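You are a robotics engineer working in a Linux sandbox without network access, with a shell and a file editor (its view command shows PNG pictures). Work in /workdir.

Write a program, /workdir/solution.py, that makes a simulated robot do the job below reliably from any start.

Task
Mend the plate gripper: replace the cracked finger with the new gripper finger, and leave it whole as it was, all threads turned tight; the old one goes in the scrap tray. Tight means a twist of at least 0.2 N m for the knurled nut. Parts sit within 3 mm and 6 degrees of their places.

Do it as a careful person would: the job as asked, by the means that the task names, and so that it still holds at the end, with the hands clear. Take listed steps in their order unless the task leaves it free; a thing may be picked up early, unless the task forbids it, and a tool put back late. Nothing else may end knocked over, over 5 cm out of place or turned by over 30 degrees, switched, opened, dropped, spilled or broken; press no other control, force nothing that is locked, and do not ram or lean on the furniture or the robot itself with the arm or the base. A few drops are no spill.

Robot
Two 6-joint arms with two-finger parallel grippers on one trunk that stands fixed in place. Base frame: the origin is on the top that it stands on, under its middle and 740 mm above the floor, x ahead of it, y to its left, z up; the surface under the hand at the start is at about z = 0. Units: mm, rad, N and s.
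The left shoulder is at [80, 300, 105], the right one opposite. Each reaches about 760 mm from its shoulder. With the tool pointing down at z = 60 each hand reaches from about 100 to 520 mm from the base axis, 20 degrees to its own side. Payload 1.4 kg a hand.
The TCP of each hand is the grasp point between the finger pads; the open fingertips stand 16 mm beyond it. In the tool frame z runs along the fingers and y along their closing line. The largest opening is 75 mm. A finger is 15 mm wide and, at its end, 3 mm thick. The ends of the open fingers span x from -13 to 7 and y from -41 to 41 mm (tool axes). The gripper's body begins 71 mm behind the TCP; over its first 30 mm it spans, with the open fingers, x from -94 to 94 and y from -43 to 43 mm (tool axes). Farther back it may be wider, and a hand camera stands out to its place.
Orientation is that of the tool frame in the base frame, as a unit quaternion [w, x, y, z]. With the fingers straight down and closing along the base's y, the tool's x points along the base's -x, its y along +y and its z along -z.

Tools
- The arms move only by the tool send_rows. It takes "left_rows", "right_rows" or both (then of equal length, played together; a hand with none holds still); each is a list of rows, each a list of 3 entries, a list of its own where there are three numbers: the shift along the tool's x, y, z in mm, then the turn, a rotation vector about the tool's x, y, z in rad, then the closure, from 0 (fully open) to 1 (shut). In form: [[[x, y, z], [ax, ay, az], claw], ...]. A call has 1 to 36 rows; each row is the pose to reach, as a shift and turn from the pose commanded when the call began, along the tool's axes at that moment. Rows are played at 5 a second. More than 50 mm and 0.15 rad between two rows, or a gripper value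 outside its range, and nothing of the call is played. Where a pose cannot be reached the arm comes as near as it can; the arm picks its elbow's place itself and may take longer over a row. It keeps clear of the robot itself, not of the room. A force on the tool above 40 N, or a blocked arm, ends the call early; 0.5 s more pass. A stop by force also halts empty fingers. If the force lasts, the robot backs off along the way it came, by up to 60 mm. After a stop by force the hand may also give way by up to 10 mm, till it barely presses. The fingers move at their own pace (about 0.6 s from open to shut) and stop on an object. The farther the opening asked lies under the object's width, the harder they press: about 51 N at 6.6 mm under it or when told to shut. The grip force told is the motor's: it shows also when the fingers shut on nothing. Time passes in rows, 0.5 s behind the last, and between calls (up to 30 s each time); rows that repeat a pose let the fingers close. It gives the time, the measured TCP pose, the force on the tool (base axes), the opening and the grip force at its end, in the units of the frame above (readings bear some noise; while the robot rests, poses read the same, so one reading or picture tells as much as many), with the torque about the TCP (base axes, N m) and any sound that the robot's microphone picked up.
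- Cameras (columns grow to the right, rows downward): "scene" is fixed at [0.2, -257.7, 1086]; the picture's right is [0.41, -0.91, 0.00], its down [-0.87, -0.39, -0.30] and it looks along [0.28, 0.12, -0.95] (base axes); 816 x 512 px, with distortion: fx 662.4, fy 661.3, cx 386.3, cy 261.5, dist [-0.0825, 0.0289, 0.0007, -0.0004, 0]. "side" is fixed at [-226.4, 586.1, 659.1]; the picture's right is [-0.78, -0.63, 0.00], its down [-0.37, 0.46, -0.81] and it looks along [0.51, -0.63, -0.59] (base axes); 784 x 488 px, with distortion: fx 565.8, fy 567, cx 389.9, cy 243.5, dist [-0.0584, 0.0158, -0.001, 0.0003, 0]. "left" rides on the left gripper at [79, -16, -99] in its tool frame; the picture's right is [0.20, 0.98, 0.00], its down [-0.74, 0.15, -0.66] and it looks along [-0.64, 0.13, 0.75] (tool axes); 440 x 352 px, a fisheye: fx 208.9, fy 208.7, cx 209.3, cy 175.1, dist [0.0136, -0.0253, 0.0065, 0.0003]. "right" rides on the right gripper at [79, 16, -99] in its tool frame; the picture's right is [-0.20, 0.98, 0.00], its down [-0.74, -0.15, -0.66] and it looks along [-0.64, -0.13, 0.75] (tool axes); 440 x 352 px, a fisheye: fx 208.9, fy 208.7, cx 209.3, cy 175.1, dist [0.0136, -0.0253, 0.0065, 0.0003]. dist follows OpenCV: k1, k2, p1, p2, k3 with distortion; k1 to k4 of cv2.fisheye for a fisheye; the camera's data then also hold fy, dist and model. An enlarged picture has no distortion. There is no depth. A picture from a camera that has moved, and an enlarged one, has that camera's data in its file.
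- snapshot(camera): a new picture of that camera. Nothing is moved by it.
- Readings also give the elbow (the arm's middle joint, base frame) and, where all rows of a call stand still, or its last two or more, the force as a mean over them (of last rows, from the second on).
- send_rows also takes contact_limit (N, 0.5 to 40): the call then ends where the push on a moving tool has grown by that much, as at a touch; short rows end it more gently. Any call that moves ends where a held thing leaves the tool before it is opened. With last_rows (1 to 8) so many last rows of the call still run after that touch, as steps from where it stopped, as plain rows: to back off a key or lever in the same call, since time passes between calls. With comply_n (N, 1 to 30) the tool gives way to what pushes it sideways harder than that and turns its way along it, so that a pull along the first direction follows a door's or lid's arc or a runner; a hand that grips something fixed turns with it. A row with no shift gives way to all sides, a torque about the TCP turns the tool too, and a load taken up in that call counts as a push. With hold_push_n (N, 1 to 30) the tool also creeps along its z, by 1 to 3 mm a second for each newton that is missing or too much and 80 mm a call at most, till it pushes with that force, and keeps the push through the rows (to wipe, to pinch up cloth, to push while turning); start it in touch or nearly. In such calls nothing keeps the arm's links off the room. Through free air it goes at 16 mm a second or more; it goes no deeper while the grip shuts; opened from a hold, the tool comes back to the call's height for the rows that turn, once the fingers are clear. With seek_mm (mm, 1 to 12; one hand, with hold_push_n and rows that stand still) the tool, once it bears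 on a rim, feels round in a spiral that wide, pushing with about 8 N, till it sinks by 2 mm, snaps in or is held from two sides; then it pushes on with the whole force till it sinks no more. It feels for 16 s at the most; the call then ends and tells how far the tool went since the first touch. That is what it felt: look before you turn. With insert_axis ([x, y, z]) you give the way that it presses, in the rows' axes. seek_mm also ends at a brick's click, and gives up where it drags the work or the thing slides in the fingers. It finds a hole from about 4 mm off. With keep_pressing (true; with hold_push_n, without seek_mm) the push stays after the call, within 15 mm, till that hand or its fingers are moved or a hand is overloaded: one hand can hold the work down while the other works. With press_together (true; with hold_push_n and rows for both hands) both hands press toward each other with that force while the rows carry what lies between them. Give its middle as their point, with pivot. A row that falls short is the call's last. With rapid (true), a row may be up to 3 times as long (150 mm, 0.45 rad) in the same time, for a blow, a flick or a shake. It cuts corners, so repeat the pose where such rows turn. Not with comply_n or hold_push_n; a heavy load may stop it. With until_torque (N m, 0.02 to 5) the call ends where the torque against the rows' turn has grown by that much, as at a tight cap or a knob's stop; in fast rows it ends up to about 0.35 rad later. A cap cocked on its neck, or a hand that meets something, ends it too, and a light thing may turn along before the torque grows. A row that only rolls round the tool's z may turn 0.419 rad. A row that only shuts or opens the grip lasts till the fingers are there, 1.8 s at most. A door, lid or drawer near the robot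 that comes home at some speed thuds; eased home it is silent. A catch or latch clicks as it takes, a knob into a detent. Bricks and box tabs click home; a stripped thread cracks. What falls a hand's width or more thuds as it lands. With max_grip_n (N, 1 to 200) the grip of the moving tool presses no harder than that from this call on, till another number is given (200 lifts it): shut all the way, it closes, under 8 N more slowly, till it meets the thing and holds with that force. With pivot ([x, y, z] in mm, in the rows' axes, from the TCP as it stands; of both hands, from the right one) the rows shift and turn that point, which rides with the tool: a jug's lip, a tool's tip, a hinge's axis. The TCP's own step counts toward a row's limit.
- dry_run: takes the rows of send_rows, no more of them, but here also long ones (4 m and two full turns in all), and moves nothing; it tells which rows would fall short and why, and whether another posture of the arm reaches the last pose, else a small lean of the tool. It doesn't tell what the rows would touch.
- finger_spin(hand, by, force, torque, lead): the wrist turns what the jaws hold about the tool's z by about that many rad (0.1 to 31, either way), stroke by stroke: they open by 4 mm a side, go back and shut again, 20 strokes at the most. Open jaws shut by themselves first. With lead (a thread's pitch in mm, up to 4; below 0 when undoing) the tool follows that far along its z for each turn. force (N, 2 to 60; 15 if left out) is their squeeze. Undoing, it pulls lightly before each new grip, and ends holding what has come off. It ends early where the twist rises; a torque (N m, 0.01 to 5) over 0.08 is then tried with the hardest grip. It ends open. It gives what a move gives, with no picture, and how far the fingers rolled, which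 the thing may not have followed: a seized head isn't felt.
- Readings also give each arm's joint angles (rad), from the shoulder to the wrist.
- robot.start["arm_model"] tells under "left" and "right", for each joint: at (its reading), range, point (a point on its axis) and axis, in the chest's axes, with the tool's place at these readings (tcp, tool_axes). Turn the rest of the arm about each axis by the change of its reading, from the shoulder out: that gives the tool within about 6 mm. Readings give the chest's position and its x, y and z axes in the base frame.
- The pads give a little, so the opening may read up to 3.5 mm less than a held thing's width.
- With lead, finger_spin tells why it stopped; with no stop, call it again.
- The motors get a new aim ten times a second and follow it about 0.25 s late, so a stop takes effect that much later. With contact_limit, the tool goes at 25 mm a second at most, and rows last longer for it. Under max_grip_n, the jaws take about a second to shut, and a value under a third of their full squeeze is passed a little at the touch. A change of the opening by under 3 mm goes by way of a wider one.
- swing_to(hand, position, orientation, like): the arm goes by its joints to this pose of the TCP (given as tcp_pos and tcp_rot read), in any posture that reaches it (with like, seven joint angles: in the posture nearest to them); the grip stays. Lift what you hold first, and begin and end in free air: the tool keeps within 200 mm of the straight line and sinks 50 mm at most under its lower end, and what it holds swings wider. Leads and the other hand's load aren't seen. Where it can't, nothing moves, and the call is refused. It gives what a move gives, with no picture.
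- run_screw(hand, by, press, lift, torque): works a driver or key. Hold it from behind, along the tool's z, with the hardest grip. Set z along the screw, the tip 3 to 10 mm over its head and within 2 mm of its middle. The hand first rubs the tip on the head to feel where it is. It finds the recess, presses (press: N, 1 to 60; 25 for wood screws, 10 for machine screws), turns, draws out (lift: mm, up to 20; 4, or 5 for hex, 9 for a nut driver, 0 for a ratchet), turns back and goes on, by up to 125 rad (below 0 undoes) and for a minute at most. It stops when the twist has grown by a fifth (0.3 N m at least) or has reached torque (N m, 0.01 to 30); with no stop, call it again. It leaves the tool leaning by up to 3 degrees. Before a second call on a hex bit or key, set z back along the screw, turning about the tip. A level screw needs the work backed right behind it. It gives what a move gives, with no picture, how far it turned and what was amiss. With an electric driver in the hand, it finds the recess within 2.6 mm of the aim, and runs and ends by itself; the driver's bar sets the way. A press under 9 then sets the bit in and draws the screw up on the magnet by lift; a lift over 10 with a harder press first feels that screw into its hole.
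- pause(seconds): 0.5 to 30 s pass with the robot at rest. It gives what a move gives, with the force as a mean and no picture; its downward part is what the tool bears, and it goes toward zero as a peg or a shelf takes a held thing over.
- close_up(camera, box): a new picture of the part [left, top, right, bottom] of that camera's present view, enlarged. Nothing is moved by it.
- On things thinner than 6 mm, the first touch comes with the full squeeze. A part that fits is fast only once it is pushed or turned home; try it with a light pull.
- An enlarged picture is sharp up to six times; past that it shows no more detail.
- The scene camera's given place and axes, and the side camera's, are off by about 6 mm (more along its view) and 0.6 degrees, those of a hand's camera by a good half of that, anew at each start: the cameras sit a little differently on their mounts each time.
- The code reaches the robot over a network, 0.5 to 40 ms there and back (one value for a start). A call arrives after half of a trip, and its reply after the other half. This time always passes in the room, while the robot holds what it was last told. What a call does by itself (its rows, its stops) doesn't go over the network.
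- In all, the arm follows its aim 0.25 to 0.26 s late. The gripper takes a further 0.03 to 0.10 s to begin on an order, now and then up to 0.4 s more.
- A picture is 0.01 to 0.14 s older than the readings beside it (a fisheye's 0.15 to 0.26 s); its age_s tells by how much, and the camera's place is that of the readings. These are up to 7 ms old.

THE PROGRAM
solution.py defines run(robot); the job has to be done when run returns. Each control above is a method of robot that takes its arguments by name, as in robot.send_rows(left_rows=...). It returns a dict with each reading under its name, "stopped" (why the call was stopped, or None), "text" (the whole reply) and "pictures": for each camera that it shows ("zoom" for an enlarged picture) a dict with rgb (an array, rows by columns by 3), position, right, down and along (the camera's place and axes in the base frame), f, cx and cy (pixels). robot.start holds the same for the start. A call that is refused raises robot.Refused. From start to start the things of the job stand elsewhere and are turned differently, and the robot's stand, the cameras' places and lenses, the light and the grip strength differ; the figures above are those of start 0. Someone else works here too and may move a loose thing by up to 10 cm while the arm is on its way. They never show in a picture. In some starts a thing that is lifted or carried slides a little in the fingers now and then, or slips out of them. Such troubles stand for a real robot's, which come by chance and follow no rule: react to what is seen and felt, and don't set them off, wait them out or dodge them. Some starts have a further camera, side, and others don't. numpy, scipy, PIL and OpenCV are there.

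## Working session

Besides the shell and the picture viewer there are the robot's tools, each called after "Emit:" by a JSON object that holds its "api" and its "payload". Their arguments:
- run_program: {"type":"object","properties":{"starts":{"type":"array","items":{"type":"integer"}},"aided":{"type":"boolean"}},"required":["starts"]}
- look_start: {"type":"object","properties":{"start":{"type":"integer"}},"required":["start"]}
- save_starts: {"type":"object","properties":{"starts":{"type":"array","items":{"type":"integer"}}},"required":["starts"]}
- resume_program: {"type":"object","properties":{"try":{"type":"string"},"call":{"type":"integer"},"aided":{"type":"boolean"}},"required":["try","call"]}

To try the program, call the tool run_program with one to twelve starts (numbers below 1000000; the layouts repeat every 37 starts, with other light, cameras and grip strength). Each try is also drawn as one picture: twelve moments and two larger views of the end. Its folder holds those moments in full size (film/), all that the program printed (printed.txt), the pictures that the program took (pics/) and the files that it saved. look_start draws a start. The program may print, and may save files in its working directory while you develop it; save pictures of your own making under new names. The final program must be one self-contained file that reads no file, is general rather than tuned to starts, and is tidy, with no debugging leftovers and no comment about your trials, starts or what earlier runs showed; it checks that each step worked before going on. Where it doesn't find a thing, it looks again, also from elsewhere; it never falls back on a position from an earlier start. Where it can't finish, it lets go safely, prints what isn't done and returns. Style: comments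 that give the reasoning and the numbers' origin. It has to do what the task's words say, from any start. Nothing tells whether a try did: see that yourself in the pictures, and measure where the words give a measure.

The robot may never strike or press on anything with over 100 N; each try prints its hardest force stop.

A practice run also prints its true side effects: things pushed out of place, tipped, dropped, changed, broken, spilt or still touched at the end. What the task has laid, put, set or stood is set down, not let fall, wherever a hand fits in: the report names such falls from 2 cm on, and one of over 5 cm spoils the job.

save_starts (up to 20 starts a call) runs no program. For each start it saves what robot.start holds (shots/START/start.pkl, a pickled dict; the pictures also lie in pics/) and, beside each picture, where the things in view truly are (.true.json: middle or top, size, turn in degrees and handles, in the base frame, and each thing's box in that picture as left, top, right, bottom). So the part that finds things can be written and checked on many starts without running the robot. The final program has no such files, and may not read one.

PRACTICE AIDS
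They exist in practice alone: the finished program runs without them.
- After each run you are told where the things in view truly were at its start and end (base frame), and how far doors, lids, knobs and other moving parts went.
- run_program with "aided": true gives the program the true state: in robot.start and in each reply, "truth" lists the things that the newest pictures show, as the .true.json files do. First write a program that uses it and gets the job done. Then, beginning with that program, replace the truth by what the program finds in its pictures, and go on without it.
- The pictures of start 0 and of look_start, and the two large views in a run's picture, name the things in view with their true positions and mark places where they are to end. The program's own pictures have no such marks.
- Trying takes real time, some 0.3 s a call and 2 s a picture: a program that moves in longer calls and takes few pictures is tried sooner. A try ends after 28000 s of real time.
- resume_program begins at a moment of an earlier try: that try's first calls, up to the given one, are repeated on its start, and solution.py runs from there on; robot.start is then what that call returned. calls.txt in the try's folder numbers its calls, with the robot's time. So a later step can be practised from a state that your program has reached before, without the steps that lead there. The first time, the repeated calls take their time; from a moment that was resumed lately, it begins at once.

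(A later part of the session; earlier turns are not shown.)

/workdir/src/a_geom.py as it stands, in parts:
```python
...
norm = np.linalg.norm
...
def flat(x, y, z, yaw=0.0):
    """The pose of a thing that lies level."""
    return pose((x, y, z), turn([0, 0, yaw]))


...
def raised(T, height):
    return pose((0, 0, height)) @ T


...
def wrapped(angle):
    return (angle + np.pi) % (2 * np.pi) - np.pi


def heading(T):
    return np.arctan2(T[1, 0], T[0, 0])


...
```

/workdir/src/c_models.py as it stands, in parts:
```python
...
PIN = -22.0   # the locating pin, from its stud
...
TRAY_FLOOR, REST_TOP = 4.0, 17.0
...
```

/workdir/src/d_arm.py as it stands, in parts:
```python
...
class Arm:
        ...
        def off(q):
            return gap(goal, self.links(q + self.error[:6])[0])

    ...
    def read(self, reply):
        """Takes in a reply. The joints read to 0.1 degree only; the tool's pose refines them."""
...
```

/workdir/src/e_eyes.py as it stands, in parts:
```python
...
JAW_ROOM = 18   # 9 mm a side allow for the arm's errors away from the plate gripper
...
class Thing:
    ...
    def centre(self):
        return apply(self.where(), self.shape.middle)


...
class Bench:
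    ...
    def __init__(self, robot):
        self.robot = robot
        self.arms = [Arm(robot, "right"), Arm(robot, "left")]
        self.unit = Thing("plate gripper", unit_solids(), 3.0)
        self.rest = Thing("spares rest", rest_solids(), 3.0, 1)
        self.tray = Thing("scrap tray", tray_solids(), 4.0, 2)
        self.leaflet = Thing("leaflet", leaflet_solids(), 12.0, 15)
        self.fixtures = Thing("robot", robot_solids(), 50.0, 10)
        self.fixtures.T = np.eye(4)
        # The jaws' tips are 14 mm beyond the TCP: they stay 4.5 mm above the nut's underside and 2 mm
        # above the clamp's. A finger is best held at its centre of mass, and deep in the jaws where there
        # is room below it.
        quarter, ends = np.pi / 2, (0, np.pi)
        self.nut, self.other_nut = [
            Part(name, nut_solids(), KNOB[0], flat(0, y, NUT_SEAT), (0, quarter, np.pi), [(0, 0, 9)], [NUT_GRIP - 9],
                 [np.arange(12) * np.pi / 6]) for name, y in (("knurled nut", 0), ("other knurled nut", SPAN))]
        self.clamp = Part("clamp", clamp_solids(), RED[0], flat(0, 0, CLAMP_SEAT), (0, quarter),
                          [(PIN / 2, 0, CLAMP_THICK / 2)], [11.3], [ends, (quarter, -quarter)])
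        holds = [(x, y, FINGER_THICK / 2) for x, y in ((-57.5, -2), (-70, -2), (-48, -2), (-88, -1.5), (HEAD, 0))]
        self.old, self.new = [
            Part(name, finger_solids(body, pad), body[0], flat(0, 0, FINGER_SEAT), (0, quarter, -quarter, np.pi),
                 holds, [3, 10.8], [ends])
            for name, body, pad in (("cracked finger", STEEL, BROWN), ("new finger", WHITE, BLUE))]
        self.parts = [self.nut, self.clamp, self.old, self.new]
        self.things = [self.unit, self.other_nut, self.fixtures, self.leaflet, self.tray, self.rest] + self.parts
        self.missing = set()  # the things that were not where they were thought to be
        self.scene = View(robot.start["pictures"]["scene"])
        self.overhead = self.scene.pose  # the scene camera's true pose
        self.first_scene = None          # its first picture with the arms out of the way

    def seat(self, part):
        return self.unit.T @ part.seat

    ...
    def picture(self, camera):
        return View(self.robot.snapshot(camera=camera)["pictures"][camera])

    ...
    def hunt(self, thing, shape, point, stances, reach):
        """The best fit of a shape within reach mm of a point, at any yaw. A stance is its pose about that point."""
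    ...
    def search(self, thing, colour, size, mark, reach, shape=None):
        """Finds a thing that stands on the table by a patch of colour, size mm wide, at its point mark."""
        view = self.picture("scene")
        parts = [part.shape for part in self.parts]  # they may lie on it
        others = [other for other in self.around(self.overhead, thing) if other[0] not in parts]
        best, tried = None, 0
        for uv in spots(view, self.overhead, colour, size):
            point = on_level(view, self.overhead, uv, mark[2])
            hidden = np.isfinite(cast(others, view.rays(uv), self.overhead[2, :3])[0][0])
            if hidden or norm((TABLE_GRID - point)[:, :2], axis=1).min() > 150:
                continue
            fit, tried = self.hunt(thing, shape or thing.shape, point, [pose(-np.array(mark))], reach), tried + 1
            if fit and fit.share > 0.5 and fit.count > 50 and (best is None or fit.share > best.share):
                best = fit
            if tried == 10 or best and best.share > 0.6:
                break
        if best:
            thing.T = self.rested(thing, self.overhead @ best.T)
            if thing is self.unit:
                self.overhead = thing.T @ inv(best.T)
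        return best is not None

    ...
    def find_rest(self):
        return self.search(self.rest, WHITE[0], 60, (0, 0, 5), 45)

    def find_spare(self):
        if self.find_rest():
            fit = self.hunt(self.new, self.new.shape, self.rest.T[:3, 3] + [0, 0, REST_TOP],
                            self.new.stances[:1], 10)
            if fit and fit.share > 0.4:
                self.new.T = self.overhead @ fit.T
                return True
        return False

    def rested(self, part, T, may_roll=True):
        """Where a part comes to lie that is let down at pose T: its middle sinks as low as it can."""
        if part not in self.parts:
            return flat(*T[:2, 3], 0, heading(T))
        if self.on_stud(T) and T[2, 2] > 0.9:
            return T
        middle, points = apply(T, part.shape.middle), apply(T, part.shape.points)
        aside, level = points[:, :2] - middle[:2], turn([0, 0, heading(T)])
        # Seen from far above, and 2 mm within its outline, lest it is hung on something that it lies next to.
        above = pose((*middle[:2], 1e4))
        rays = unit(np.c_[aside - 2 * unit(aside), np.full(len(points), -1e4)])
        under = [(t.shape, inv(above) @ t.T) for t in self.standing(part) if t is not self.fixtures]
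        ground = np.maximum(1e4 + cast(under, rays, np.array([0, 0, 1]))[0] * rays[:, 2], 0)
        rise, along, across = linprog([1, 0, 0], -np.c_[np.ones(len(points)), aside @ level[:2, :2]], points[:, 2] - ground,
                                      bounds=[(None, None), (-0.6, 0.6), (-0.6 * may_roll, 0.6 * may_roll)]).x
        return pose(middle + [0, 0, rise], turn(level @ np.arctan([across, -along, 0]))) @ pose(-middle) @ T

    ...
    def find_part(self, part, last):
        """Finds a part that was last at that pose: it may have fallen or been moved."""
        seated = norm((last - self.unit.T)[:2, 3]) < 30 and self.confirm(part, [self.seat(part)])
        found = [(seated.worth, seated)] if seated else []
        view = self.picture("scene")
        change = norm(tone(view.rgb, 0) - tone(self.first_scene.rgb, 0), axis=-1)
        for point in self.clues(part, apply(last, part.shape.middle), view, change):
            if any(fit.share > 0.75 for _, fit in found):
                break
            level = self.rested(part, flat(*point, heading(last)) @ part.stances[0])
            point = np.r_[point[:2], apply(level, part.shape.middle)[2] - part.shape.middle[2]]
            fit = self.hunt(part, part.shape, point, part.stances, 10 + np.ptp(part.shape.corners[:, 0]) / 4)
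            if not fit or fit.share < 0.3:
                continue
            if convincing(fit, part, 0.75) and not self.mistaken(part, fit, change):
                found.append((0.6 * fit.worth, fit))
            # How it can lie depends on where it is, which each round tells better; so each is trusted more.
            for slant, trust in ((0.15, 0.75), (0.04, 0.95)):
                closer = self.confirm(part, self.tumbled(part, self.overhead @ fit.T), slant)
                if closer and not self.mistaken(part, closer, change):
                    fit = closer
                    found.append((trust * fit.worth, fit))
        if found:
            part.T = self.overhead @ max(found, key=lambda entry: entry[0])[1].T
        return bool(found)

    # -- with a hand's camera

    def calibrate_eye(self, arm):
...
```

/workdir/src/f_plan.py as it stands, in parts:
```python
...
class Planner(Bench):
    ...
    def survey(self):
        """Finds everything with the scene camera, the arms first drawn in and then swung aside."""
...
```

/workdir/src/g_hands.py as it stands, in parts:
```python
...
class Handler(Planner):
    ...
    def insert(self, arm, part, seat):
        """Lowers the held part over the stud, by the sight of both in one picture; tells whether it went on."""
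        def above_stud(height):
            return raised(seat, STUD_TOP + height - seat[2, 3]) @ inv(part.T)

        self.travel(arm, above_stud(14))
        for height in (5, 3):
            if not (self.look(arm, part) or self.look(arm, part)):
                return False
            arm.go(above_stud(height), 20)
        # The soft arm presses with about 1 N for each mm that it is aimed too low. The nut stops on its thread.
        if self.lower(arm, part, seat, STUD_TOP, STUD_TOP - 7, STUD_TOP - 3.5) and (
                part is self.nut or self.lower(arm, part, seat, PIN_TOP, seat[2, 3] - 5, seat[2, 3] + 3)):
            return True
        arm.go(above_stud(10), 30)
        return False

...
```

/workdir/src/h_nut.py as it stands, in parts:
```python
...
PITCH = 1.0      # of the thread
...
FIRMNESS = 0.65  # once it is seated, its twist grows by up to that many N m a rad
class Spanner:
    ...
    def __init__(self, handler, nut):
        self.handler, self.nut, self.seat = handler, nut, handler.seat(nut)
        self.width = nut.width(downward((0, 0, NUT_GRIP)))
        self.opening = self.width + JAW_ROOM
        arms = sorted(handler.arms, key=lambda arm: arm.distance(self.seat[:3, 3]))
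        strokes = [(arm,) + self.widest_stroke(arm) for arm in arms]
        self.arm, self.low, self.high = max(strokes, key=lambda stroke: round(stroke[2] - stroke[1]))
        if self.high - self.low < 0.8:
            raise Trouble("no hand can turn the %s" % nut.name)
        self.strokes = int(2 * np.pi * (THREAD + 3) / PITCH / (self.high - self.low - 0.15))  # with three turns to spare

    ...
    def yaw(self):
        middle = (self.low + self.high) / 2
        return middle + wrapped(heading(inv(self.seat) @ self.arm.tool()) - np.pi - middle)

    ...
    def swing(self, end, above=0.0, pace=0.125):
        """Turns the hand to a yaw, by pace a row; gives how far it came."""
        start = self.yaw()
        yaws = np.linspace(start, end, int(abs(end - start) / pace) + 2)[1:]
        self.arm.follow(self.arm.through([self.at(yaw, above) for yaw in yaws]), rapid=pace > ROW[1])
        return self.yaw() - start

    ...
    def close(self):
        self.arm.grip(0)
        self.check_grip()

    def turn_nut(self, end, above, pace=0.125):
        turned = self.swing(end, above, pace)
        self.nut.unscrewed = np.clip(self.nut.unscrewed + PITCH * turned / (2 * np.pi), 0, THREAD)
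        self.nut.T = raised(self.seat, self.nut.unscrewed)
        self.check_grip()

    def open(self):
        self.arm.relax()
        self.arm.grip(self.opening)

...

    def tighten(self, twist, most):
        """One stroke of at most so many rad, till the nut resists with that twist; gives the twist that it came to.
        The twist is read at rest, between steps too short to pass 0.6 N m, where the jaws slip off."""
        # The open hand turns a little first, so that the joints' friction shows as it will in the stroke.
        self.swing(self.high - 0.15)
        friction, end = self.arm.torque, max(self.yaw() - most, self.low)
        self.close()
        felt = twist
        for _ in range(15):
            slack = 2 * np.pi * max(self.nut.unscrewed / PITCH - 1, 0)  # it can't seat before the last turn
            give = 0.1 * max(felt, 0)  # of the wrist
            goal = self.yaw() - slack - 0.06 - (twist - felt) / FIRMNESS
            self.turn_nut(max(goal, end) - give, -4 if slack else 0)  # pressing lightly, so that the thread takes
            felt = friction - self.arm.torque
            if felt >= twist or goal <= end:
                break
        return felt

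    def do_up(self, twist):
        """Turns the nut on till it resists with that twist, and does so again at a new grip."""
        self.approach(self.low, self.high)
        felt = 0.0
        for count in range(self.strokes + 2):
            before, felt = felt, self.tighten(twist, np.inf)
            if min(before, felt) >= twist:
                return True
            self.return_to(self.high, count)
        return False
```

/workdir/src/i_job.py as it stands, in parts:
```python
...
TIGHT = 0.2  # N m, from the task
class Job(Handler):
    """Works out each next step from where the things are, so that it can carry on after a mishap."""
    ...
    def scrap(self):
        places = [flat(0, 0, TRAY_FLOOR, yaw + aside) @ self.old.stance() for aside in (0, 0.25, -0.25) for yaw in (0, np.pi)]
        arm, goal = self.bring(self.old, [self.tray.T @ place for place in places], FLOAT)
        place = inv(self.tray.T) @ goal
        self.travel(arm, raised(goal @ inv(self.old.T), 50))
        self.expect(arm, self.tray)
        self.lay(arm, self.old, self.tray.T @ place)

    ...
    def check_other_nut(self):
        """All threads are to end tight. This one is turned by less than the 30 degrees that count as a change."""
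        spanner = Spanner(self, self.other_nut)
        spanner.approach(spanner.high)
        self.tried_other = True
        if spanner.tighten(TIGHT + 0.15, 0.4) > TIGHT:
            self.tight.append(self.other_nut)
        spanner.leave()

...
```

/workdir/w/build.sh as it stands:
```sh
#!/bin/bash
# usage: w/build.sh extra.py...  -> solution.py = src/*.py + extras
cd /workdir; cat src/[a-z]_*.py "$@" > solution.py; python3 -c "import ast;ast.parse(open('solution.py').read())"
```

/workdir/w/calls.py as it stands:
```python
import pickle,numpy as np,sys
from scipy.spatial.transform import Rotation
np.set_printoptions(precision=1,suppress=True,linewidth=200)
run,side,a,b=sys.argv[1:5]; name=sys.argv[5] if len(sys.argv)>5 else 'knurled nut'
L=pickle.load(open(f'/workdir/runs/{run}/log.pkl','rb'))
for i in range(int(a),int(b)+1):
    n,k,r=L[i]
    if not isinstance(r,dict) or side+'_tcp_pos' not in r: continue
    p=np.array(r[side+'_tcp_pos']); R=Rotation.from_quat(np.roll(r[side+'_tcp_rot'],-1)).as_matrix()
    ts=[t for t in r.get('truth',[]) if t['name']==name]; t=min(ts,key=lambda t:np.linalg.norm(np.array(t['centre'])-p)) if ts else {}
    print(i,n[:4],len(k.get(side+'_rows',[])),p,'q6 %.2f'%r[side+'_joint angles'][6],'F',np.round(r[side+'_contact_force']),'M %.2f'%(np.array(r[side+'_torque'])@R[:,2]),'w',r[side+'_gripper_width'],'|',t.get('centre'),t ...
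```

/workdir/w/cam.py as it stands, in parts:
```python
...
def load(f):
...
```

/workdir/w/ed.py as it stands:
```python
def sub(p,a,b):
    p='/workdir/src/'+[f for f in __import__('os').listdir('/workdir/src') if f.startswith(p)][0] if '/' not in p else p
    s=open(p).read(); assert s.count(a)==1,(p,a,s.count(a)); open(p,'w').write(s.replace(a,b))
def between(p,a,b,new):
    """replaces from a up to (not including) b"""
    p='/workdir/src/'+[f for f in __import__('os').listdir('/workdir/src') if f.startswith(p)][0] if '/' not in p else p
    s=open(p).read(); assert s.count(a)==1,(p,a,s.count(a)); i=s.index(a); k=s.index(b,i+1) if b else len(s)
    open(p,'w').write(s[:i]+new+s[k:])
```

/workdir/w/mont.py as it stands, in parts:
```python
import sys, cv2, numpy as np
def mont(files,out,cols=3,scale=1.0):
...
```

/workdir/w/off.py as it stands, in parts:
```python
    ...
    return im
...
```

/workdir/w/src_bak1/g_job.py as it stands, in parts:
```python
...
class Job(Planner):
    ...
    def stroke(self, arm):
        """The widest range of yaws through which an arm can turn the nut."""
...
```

View /workdir/w/o.png

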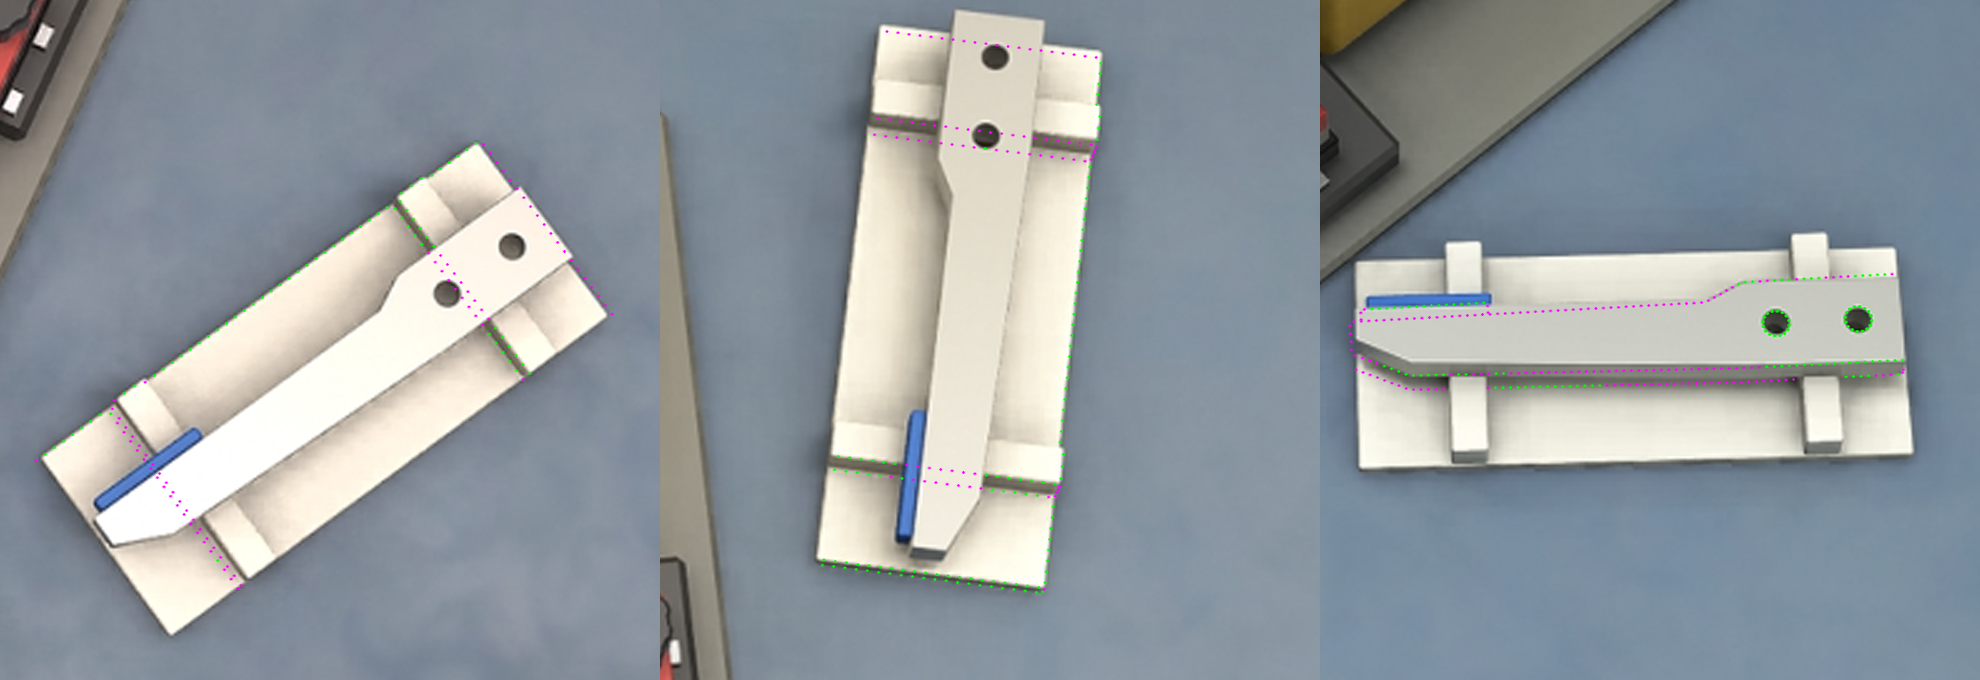

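```bash
cd /workdir && cat > w/t49.py <<'EOF'
import pickle,glob,sys,numpy as np
for d in sorted(sum([glob.glob('/workdir/runs/'+a) for a in sys.argv[1:]],[])):
    try: L=pickle.load(open(d+'/log.pkl','rb'))
    except Exception: continue
    last={}; out=[]; tcp={}
    for i,(n,k,r) in enumerate(L):
        if not isinstance(r,dict): continue
        prev=dict(tcp)
        for s in('left','right'):
            if s+'_tcp_pos' in r: tcp[s]=np.array(r[s+'_tcp_pos'])
        seen={}
        for t in r.get('truth',[]):
            if 'centre' in t and t['name'] in('leaflet','spares rest','scrap tray'):
                c=np.array(t['centre'])
                if t['name'] in last and np.linalg.norm(c-last[t['name']])>9: out.append((i,t['name'],last[t['name']].tolist(),c.tolist()))
                last[t['name']]=c
            elif 'centre' in t: seen.setdefault(t['name'],[]).append(np.array(t['centre']))
        for nm,cs in seen.items():
            for c in cs:
                if c[2]<30:
                    if nm in last and last[nm][0]>i-12 and np.linalg.norm(c-last[nm][1])>15 and min(np.linalg.norm(last[nm][1]-p) for p in list(tcp.values())+list(prev.values()))>90: out.append((i,nm,last[nm][1].tolist(),c.tolist()))
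                    last[nm]=(i,c)
    print(d.split('/')[-1],len(L),out,flush=True)
EOF
python3 w/t49.py '02[4-9]_*' '03[0-4]_*' '040_*' 2>&1 | cut -c1-220
```

```text
024_start16 339 []
025_start16 14 []
026_start16 98 []
027_start0 908 []
027_start3 10 []
028_start5 120 []
029_start5 339 []
030_start0 2766 []
030_start1 474 []
030_start28 353 []
030_start3 192 []
031_start0 507 []
031_start11 164 []
031_start18 495 []
031_start21 153 []
031_start22 917 []
031_start24 227 []
031_start27 523 []
031_start28 210 []
031_start3 643 []
031_start35 202 [(173, 'finger clamp', [193.0, -214.0, 5.0], [126.0, -254.0, 5.0])]
031_start36 132 []
031_start6 234 []
032_start0 94 []
032_start11 97 []
032_start18 92 []
032_start22 94 []
032_start27 82 []
032_start35 93 []
033_start0 31 []
034_start1 497 []
034_start2 25 []
034_start21 416 []
034_start22 547 []
034_start24 425 []
034_start28 221 []
034_start3 581 []
034_start36 460 []
034_start4 412 []
034_start6 517 []
040_start39 339 []
040_start40 487 []
040_start43 440 []
040_start48 456 []
040_start55 438 []
040_start58 418 []
040_start59 434 []
040_start61 32 []
040_start64 456 []
040_start65 480 []
040_start72 459 []
040_start73 433 []
```

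```bash
cd /workdir && python3 w/calls.py 031_start35 right 160 180 "finger clamp"; python3 w/calls.py 031_start35 left 168 176 "finger clamp"; ls runs | grep start35
```

```text
160 paus 0 [  81.2 -516.1  130.4] q6 -0.10 F [-1.  4. -2.] M 0.04 w 43.0 | [193.0, -214.0, 5.0] -119.0   
162 send 0 [  81.2 -516.2  130.5] q6 -0.10 F [-0.  3. -2.] M 0.04 w 43.0 | [193.0, -214.0, 5.0] -119.0   
163 paus 0 [  81.2 -516.2  130.5] q6 -0.10 F [-1.  3. -2.] M 0.05 w 43.0 | [193.0, -214.0, 5.0] -119.0   
165 send 0 [  81.2 -516.3  130.6] q6 -0.10 F [ 0.  4. -2.] M 0.06 w 43.0 | [193.0, -214.0, 5.0] -119.0   
166 send 0 [  81.2 -516.3  130.6] q6 -0.10 F [ 0.  3. -1.] M 0.06 w 43.0 | [193.0, -214.0, 5.0] -119.0   
167 send 0 [  81.2 -516.3  130.6] q6 -0.10 F [-0.  3. -2.] M 0.07 w 43.0 | [193.0, -214.0, 5.0] -119.0   
168 send 0 [  81.2 -516.4  130.6] q6 -0.10 F [ 1.  3. -2.] M 0.06 w 43.0 | [193.0, -214.0, 5.0] -119.0   
169 paus 0 [  81.2 -516.4  130.6] q6 -0.10 F [ 0.  4. -2.] M 0.09 w 43.0 | [193.0, -214.0, 5.0] -119.0   
171 send 0 [  81.4 -516.6  130.7] q6 -0.11 F [ 0.  3. -2.] M 0.06 w 43.0 | [193.0, -214.0, 5.0] -119.0   
172 send 3 [  81.7 -516.3  130.7] q6 -0.10 F [-1.  4. -3.] M 0.03 w 36.0 | [193.0, -214.0, 5.0] -119.0   
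173 send 22 [ 203.8 -118.    57.3] q6 1.21 F [1. 0. 3.] M -0.07 w 36.0 | [126.0, -254.0, 5.0] -123.0   
174 paus 0 [ 203.9 -117.7   57.2] q6 1.21 F [-0.  0.  2.] M -0.07 w 36.0 | [126.0, -254.0, 5.0] -123.0   
177 send 3 [ 206.5 -119.2   51.8] q6 1.22 F [5. 3. 1.] M -0.09 w 36.0 | [126.0, -254.0, 5.0] -123.0   
178 send 6 [ 205.5 -119.2   24.8] q6 1.23 F [ 2. -2.  3.] M -0.08 w 36.0 | [126.0, -254.0, 5.0] -123.0   
179 send 3 [ 206.5 -118.1   27.8] q6 1.23 F [ 1. -1. -4.] M -0.01 w 36.0 | [126.0, -254.0, 5.0] -123.0   
180 send 3 [ 206.7 -117.2   28.4] q6 1.23 F [-0. -2. -0.] M -0.10 w 18.1 | [126.0, -254.0, 5.0] -123.0   
168 send 4 [366.7 270.4  44.2] q6 0.61 F [-1.  1. -4.] M -0.10 w 36.6 | [257.0, 108.0, 52.0] -90.0   
169 paus 0 [366.8 270.2  45. ] q6 0.61 F [ 1.  0. -3.] M -0.06 w 36.6 | [257.0, 108.0, 52.0] -90.0   
171 send 19 [ 88.5 500.6 134. ] q6 0.04 F [2. 5. 2.] M -0.10 w 36.6 | [257.0, 108.0, 52.0] -90.0   
172 send 0 [ 88.5 500.4 133.9] q6 0.04 F [2. 6. 1.] M -0.05 w 36.6 | [257.0, 108.0, 52.0] -90.0   
173 send 0 [ 88.5 499.9 133.4] q6 0.04 F [1. 5. 2.] M -0.09 w 36.6 | [257.0, 108.0, 52.0] -90.0   
174 paus 0 [ 88.4 499.8 133.4] q6 0.04 F [2. 4. 2.] M -0.06 w 36.6 | [257.0, 108.0, 52.0] -90.0   
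031_start35
032_start35
```

```bash
cd /workdir && grep -n -A22 "^> set_aside clamp" runs/040_start65/trace.txt | cut -c1-170 | head -40; grep -n -B4 -A14 "fit065" runs/040_start65/trace.txt | cut -c1-170; cd runs/040_start65 && python3 ../../w/mont.py ../../w/o.png 3 1 fit065.jpg fit066.jpg $(grep "measure clamp" trace.txt | awk '{print $1".jpg"}' | sed -n '3,4p;7,8p')
```

```text
40:> set_aside clamp t=245.1
41-  plan clamp  10.00: ('left', 'final', array([420., 169.,   0.]), -90, 'grip', array([-11. ,   0. ,  16.2,   0. ,   3.1,   0. ]))
42-> pick left clamp  t=245.1
43-   fit020 [123] calibrate_eye  0.99/145 d [-1.7  4.8  4.8] [-0.1  0.2 -0.1]
44-   fit021 [126] locate  0.68/546 d [  2.4 -14.5   3.6] [-0.4 -0.3 -4.5]
45-   fit022 [131] locate  0.76/696 d [-0.  -1.5 -0. ] [-0.9  0.1  0.3]
46-   fit023 [131] measure clamp 0.88/96 d [-0.5  0.6  1.2] [ 0.1 -0.5  0.3]
47-   fit024 [138] locate  0.79/725 d [-0.4  0.4  1.2] [-0.2  0.1 -0.1]
48-   fit025 [138] measure clamp 0.87/105 d [-0.7  0.5 -0. ] [-0.2  0.   0.2]
49-> lay left clamp  t=274.5
50-!! Trouble ['the left hand has no free way'] in lay travel t 274.5
51-> review  t=274.5
52-   fit026 [141] confirm leaflet 1.00/122 d [ 0.7  0.2 -2. ] [ 0.1  1.1 -0.1]
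53-   fit027 [142] confirm scrap tray 0.70/226 d [0.1 0.2 0.1] [ 0.5 -0.5  0. ]
54-   fit028 [143] confirm spares rest 0.91/142 d [-0.1 -0.  -2.3] [-0.3  0.2  0. ]
55-   fit029 [144] confirm knurled nut 0.65/61 d [-1.2  0.2 -0.1] [0.1 0.  0.5]
56-   fit030 [145] confirm new finger 0.97/163 d [ 0.5 -0.1 -2.3] [-0.3  0.1 -0. ]
57:> set_aside clamp t=284.5
58-  plan clamp  10.00: ('left', 'final', array([242., 491.,   0.]), 80, 'grip', array([-9.9, -0.5, 15.1,  0. , -3.1, -0. ]))
59-> lay left clamp  t=284.5
60-   fit031 [148] measure clamp 0.85/110 d [ 0.6 -0.1 -0.7] [-0.3 -0.6 -0.5]
61-   fit032 [154] measure clamp 0.83/124 d [-2.   1.8  0.5] [ 0.7 -1.   0. ]
62-> scrap  t=297.7
63-  plan cracked finger  10.00: ('left', 'final', array([319., 305.,   4.]), -4, 'grip', array([-57.5,  -2. ,   8.4,   0. ,   3.1,   0. ]))
64-> pick left cracked finger  t=297.7
65-   fit033 [159] locate  0.75/775 d [-0.3 -2.2 -0.4] [ 0.1 -0.5 -0.2]
66-   fit034 [159] measure cracked finger 0.75/161 d [ 0.2 -0.1  0.3] [-0.8 -0.1 -0.1]
67-   fit035 [159] measure cracked finger 0.75/161 d [ 0.3 -0.1  0.2] [-1.  -0.1 -0. ]
68-   fit036 [169] locate  0.81/911 d [0.1 0.2 0.8] [-0. -0.  0.]
69-   fit037 [169] measure cracked finger 0.82/137 d [-0.7 -1.1  0.8] [ 0.  -0.3 -1.3]
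70-   fit038 [173] locate  0.78/384 d [-10.4   1.5  -4.5] [ 0.7  0.7 -0.5]
71-   fit039 [173] measure scrap tray 0.57/187 d [-0.2 -1.2 -1.3] [-1.2  0.2  0.7]
72-> lay left cracked finger  t=324.5
73-   fit040 [177] locate  0.74/240 d [-3.5  3.  -0. ] [ 1.   0.6 -0.7]
74-   fit041 [177] measure cracked finger 0.68/136 d [-0.   0.5  0.8] [0.7 0.  0.3]
75-   fit042 [177] measure cracked finger 0.73/145 d [0.2 1.6 0.1] [ 7.4 -0.8 -0. ]
76-   fit043 [184] locate  0.76/277 d [-0.7  1.3  2.3] [ 0.   0.4 -0.2]
77-   fit044 [184] measure cracked finger 0.70/224 d [-3.7 -1.6  1.7] [-0.4 -0.5 -0.5]
78-   fit045 [184] measure cracked finger 0.70/223 d [-3.7 -1.7  1.7] [-1.1 -0.4 -0.5]
79-> put_on new finger t=335.3
104-  seated new finger 0.00: (np.True_, array([-0.24,  0.06,  1.11, -0.01, -0.  ,  0.  ]), ([156.0, 42.0, 42.0], -90.0, 0))
105-> put_on clamp t=378.6
106-  plan clamp  0.00: ('left', 'final', array([215.,  50.,  47.]), 0, 'grip', array([-11. ,   0. ,  16.2,   0. ,   3.1,   0. ]))
107-> pick left clamp  t=378.6
108:   fit065 [227] measure clamp 0.24/35 d [ 1.9 -9.1  0.5] [-0.1 -0.4  0.2]
109-   fit066 [227] measure clamp 0.27/34 d [ 1.4 -7.9  1.5] [ 8.1 -0.2  5. ]
110-!! Lost ['clamp'] in pick expect t 388.6
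111-> review  t=388.6
112-   fit067 [230] confirm leaflet 1.00/122 d [ 0.2 -0.1 -0.8] [-0.1  0.1 -0. ]
113-   fit068 [231] confirm scrap tray 0.74/254 d [-0.5 -0.3 -1. ] [ 0.9 -0.5 -0.5]
114-   fit069 [232] confirm spares rest 0.89/173 d [-0.1 -0.1  0.3] [-0.   0.1  0. ]
115-   fit070 [233] confirm knurled nut 0.69/65 d [0.1 0.1 0.1] [ 0.1 -0.   0.4]
116-   fit071 [235] hunt clamp 0.86/149 d [0. 0. 0.] [0. 0. 0.]
117-   fit072 [236] confirm clamp 0.86/149 d [-21.6  -0.2  -0.2] [   2.1   -0.6 -180. ]
118-   fit073 [237] confirm clamp 0.90/156 d [-22.1   0.    0.2] [ -1.4   0.6 179.9]
119-  find_part clamp : (True, (array([256., 480.,   5.]), array([  1.,   0., -99.])), ([260.0, 474.0, 5.0], -9.0, 0))
120-   fit074 [238] confirm cracked finger 0.98/325 d [ 0.3 -0.3 -1. ] [-0.7  0.1 -0.7]
121-> put_on clamp t=393.9
122-  plan clamp  0.00: ('left', 'relay', array([291., 418.,   0.]), -9, 'grip', array([-11. ,   0. ,  16.2,  -2.2,   2.2,   0. ]))
```

View /workdir/w/o.png

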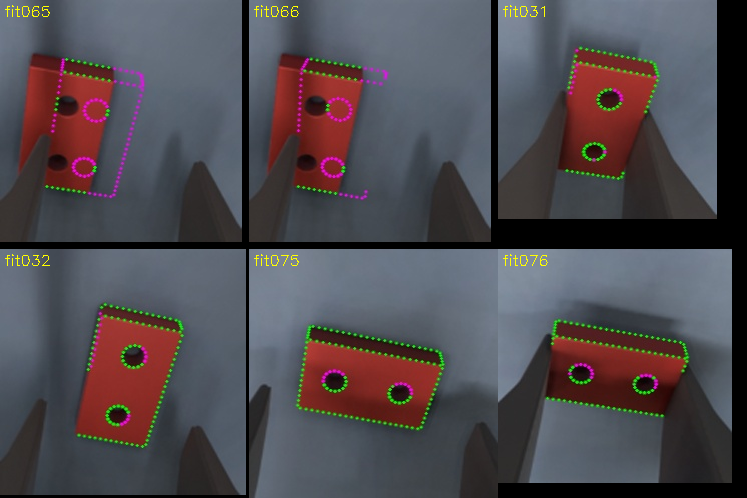

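```bash
cd /workdir && python3 - <<'EOF'
exec(open('w/ed.py').read())
sub('e_','''            if fit and fit.share > 0.5 and fit.count > 50 and (best is None or fit.share > best.share):''',
'''            # The thing itself shows over half of its outline, and anything else under a third or only a scrap.
            if fit and fit.share > 0.42 and fit.count > 50 and (best is None or fit.worth > best.worth):''')
between('e_','    def find_spare(self):','    def rested(','''    def find_spare(self):
        """The new finger belongs on the rest's rails; if it isn't there, the bench round it is searched."""
        if not self.find_rest():
            return False
        self.new.first_place = self.rest.T[:3, 3] + [0, 0, REST_TOP]
        fit = self.hunt(self.new, self.new.shape, self.new.first_place, self.new.stances[:1], 10)
        if fit and fit.share > 0.4:
            self.new.T = self.overhead @ fit.T
            return True
        return self.find_part(self.new, raised(self.rest.T, REST_TOP) @ self.new.stances[0])

''')
sub('e_','''        self.first_scene = None          # its first picture with the arms out of the way''','''        self.first_scene = self.scene    # what later pictures are compared with''')
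sub('e_','''            part.T = self.overhead @ max(found, key=lambda entry: entry[0])[1].T
''','''            part.T = self.overhead @ max(found, key=lambda entry: entry[0])[1].T
            # The clamp's two ends look alike; it has hardly turned by more than a quarter.
            if part is self.clamp and part.T[2, 2] > 0.8 and part.T[:3, 0] @ last[:3, 0] < 0:
                part.T = part.T @ flat(PIN, 0, 0, np.pi)
''')
sub('g_','''        # The soft arm presses with about 1 N for each mm that it is aimed too low. The nut stops on its thread.''',
'''        # The soft arm presses with 1 to 4 N for each mm that it is aimed too low. The nut stops on its thread.''')
sub('g_','seat[2, 3] - 5, seat[2, 3] + 3','seat[2, 3] - 3, seat[2, 3] + 3')
between('h_','    def tighten(self, twist, most):','    def do_up(','''    def feel(self, yaw, above=0.0):
        """Turns the nut on to a yaw; gives the twist with which it then resists."""
        self.turn_nut(yaw, above)
        return self.friction - self.arm.torque

    def tighten(self, twist, most):
        """One stroke of at most so many rad, till the nut resists with that twist; gives the twist that it came to.
        The twist is read at rest, between steps too short to pass 0.6 N m, where the jaws slip off."""
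        # The open hand turns a little first, so that the joints' friction shows as it will in the stroke.
        self.swing(self.high - 0.15)
        self.friction, end = self.arm.torque, max(self.yaw() - most, self.low)
        self.close()
        felt = twist
        for _ in range(15):
            slack = 2 * np.pi * max(self.nut.unscrewed / PITCH - 1, 0)  # it can't seat before the last turn
            give = 0.1 * max(felt, 0)  # of the wrist
            goal = self.yaw() - slack - 0.06 - (twist - felt) / FIRMNESS
            felt = self.feel(max(goal, end) - give, -4 if slack else 0)  # pressing lightly, so that the thread takes
            if felt >= twist or goal <= end:
                break
        return felt

''')
sub('h_','''        self.opening = self.width + JAW_ROOM
''','''        self.opening = self.width + JAW_ROOM
        self.friction = 0.0  # the twist that the joints alone show in a stroke
''')
sub('i_','''        if spanner.tighten(TIGHT + 0.15, 0.4) > TIGHT:
''','''        # A reading at rest may sag to half of the true twist; then there is a second one, 3 degrees on.
        if spanner.tighten(TIGHT + 0.15, 0.4) > TIGHT or spanner.feel(spanner.yaw() - 0.08) > TIGHT:
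''')
EOF
grep -n "known = " -A5 src/e_*.py; w/build.sh; (seq 0 36 | grep -vx 7 | xargs -P 2 -n 3 python3 w/mock.py) 2>&1 | sort -n | cut -c1-170
```

```text
263:        known = [other.centre() for other in self.standing(part) if other in self.parts] + [self.other_nut.centre()]
264-        uv = self.scene.pixels(apply(fit.T, np.vstack(part.shape.cores))).astype(np.float32)
265-        same = np.median(cv2.remap(change, uv[:, :1], uv[:, 1:], cv2.INTER_LINEAR)) < CHANGE
266-        return (norm(np.cross(apply(inv(self.overhead), known), unit(middle)), axis=1).min() < 7
267-                or same and norm(apply(self.overhead, middle) - part.first_place) > 60)
268-
0 ok 10s [-1.4, 1.4] knu:r3.8 knu>r cla>r cra>l new>r cla>r knu>r knu:r3.8 oth:l2.7 
1 ok 8s [-1.4, 1.4] knu:r3.9 knu>r cla>r cra>rp0.3 new>r cla>r knu>r knu:r3.9 oth:r3.8 
2 ok 11s [-1.4, 1.4] knu:r3.8 knu>r cla>r cra>l new>r cla>r knu>r knu:r3.8 oth:l2.8 
3 ok 16s [-1.4, -0.0] knu:l3.0 knu>l cla>lp0.3 cra>lp0.3 new>lp0.5 cla>lp0.3 knu>l knu:l3.0 oth:l2.7 
4 ok 9s [-1.4, 1.4] knu:r3.9 knu>r cla>r cra>r new>r cla>r knu>r knu:r3.9 oth:r3.8 
5 ok 14s [-1.4, 1.4] knu:r3.8 knu>r cla>r cra>l new>r cla>r knu>r knu:r3.8 oth:l2.7 
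6 ok 9s [-1.4, 1.4] knu:r3.9 knu>r cla>r cra>lp0.3 new>r cla>r knu>r knu:r3.9 oth:r3.8 
8 ok 9s [-1.4, 1.4] knu:r3.9 knu>r cla>r cra>rp0.3 new>r cla>r knu>r knu:r3.9 oth:r3.8 
9 ok 8s [-1.4, 1.4] knu:r3.9 knu>r cla>r cra>rp0.3 new>r cla>r knu>r knu:r3.9 oth:r3.8 
10 ok 9s [-1.4, 1.4] knu:r3.9 knu>r cla>r cra>lp0.3 new>rp0.2 cla>r knu>r knu:r3.9 oth:r3.8 
11 ok 10s [-1.4, 1.4] knu:r3.8 knu>r cla>r cra>l new>r cla>r knu>r knu:r3.8 oth:l2.7 
12 ok 7s [-1.4, 1.4] knu:r3.9 knu>r cla>r cra>r new>r cla>r knu>r knu:r3.9 oth:r3.8 
13 ok 9s [-1.4, 1.4] knu:r3.8 knu>r cla>r cra>l new>r cla>r knu>r knu:r3.8 oth:l2.8 
14 ok 9s [-1.4, 1.4] knu:r3.9 knu>r cla>r cra>rp0.3 new>r cla>r knu>r knu:r3.9 oth:r3.8 
15 ok 11s [-1.4, 1.4] knu:r3.8 knu>r cla>r cra>l new>r cla>r knu>r knu:r3.8 oth:l2.8 
16 ok 10s [-1.4, 1.4] knu:r3.9 knu>r cla>r cra>l new>r cla>r knu>r knu:r3.9 oth:r3.8 
17 ok 11s [-1.4, 1.4] knu:r3.9 knu>r cla>r cra>lp0.3 new>r cla>r knu>r knu:r3.9 oth:r3.8 
18 ok 11s [-1.4, 1.4] knu:r3.9 knu>r cla>r cra>rp0.3 new>r cla>r knu>r knu:r3.9 oth:r3.8 
19 ok 14s [-1.4, 1.4] knu:r3.8 knu>r cla>r cra>l new>r cla>r knu>r knu:r3.8 oth:l2.7 
20 ok 12s [-1.4, 1.4] knu:r3.9 knu>r cla>r cra>lp0.3 new>r cla>r knu>r knu:r3.9 oth:r3.8 
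21 ok 10s [-1.4, 1.4] knu:r3.9 knu>r cla>r cra>rp0.3 new>r cla>r knu>r knu:r3.9 oth:r3.9 
22 ok 14s [-1.4, 1.4] knu:r3.9 knu>r cla>r cra>l new>r cla>r knu>r knu:r3.9 oth:r3.8 
23 ok 9s [-1.4, 1.4] knu:r3.9 knu>r cla>r cra>l new>r cla>r knu>r knu:r3.9 oth:r3.8 
24 ok 16s [-1.4, 1.4] knu:r3.9 knu>r cla>l cra>l new>r cla>l knu>r knu:r3.9 oth:r3.8 
25 ok 7s [-1.4, 1.4] knu:r3.9 knu>r cla>r cra>r new>r cla>r knu>r knu:r3.9 oth:r3.8 
26 ok 8s [-1.4, 1.4] knu:r3.9 knu>r cla>r cra>lp0.3 new>r cla>r knu>r knu:r3.9 oth:r3.8 
27 ok 8s [-1.4, 1.4] knu:r3.8 knu>r cla>r cra>l new>r cla>r knu>r knu:r3.8 oth:l2.8 
28 ok 13s [-1.4, 1.4] knu:r3.8 knu>r cla>l cra>l new>l cla>l knu>l knu:r3.8 oth:l2.7 
29 ok 8s [-1.4, 1.4] knu:r3.9 knu>r cla>r cra>lp0.3 new>r cla>r knu>r knu:r3.9 oth:r3.8 
30 ok 8s [-1.4, 1.4] knu:r3.8 knu>r cla>r cra>l new>r cla>r knu>r knu:r3.8 oth:l2.7 
31 ok 8s [-1.4, 1.4] knu:r3.8 knu>r cla>r cra>l new>r cla>r knu>r knu:r3.8 oth:l2.8 
32 ok 9s [-1.4, 1.4] knu:r3.8 knu>r cla>r cra>l new>r cla>r knu>r knu:r3.8 oth:l2.7 
33 ok 9s [-1.4, 1.4] knu:r3.8 knu>r cla>r cra>l new>r cla>r knu>r knu:r3.8 oth:l2.7 
34 ok 9s [-1.4, 1.4] knu:r3.9 knu>r cla>r cra>l new>rp0.2 cla>r knu>r knu:r3.9 oth:r3.8 
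35 ok 10s [-1.4, 1.4] knu:r3.8 knu>r cla>r cra>l new>r cla>r knu>r knu:r3.8 oth:l2.7 
36 ok 8s [-1.4, 1.4] knu:r3.9 knu>r cla>r cra>l new>r cla>r knu>r knu:r3.9 oth:r3.8 
```

```bash
cd /workdir && cat > w/x34.py <<'EOF'

def run(robot):
    j=Job(robot); j.survey(); j.picture('scene'); out=[]
    U=[t for t in _TRUE['all'] if t['name']=='cracked finger']
    for t,nm in ((j.old,'cracked finger'),(j.new,'gripper finger'),(j.tray,'scrap tray'),(j.rest,'spares rest'),(j.leaflet,'leaflet')):
        L=[x for x in _TRUE['all']+robot.start['truth'] if x['name']==nm and 'centre' in x]
        if t.T is None or not L: out.append(nm[:4]+':'+('MISSING' if L else 'unseen')); continue
        x=min(L,key=lambda x:norm(np.array(x['centre'])-t.centre()))
        out.append('%s:%.0f/%.0f'%(nm[:4],norm((np.array(x['centre'])-t.centre())[:2]),np.degrees(wrapped(heading(t.T)-np.radians(x['yaw']+90)))))
    print(' '.join(out))
EOF
w/build.sh w/x34.py w/devhook.py w/trace.py; python3 -c "print([s+111 for s in range(37) if s!=7])"
```

```text
[111, 112, 113, 114, 115, 116, 117, 119, 120, 121, 122, 123, 124, 125, 126, 127, 128, 129, 130, 131, 132, 133, 134, 135, 136, 137, 138, 139, 140, 141, 142, 143, 144, 145, 146, 147]
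```

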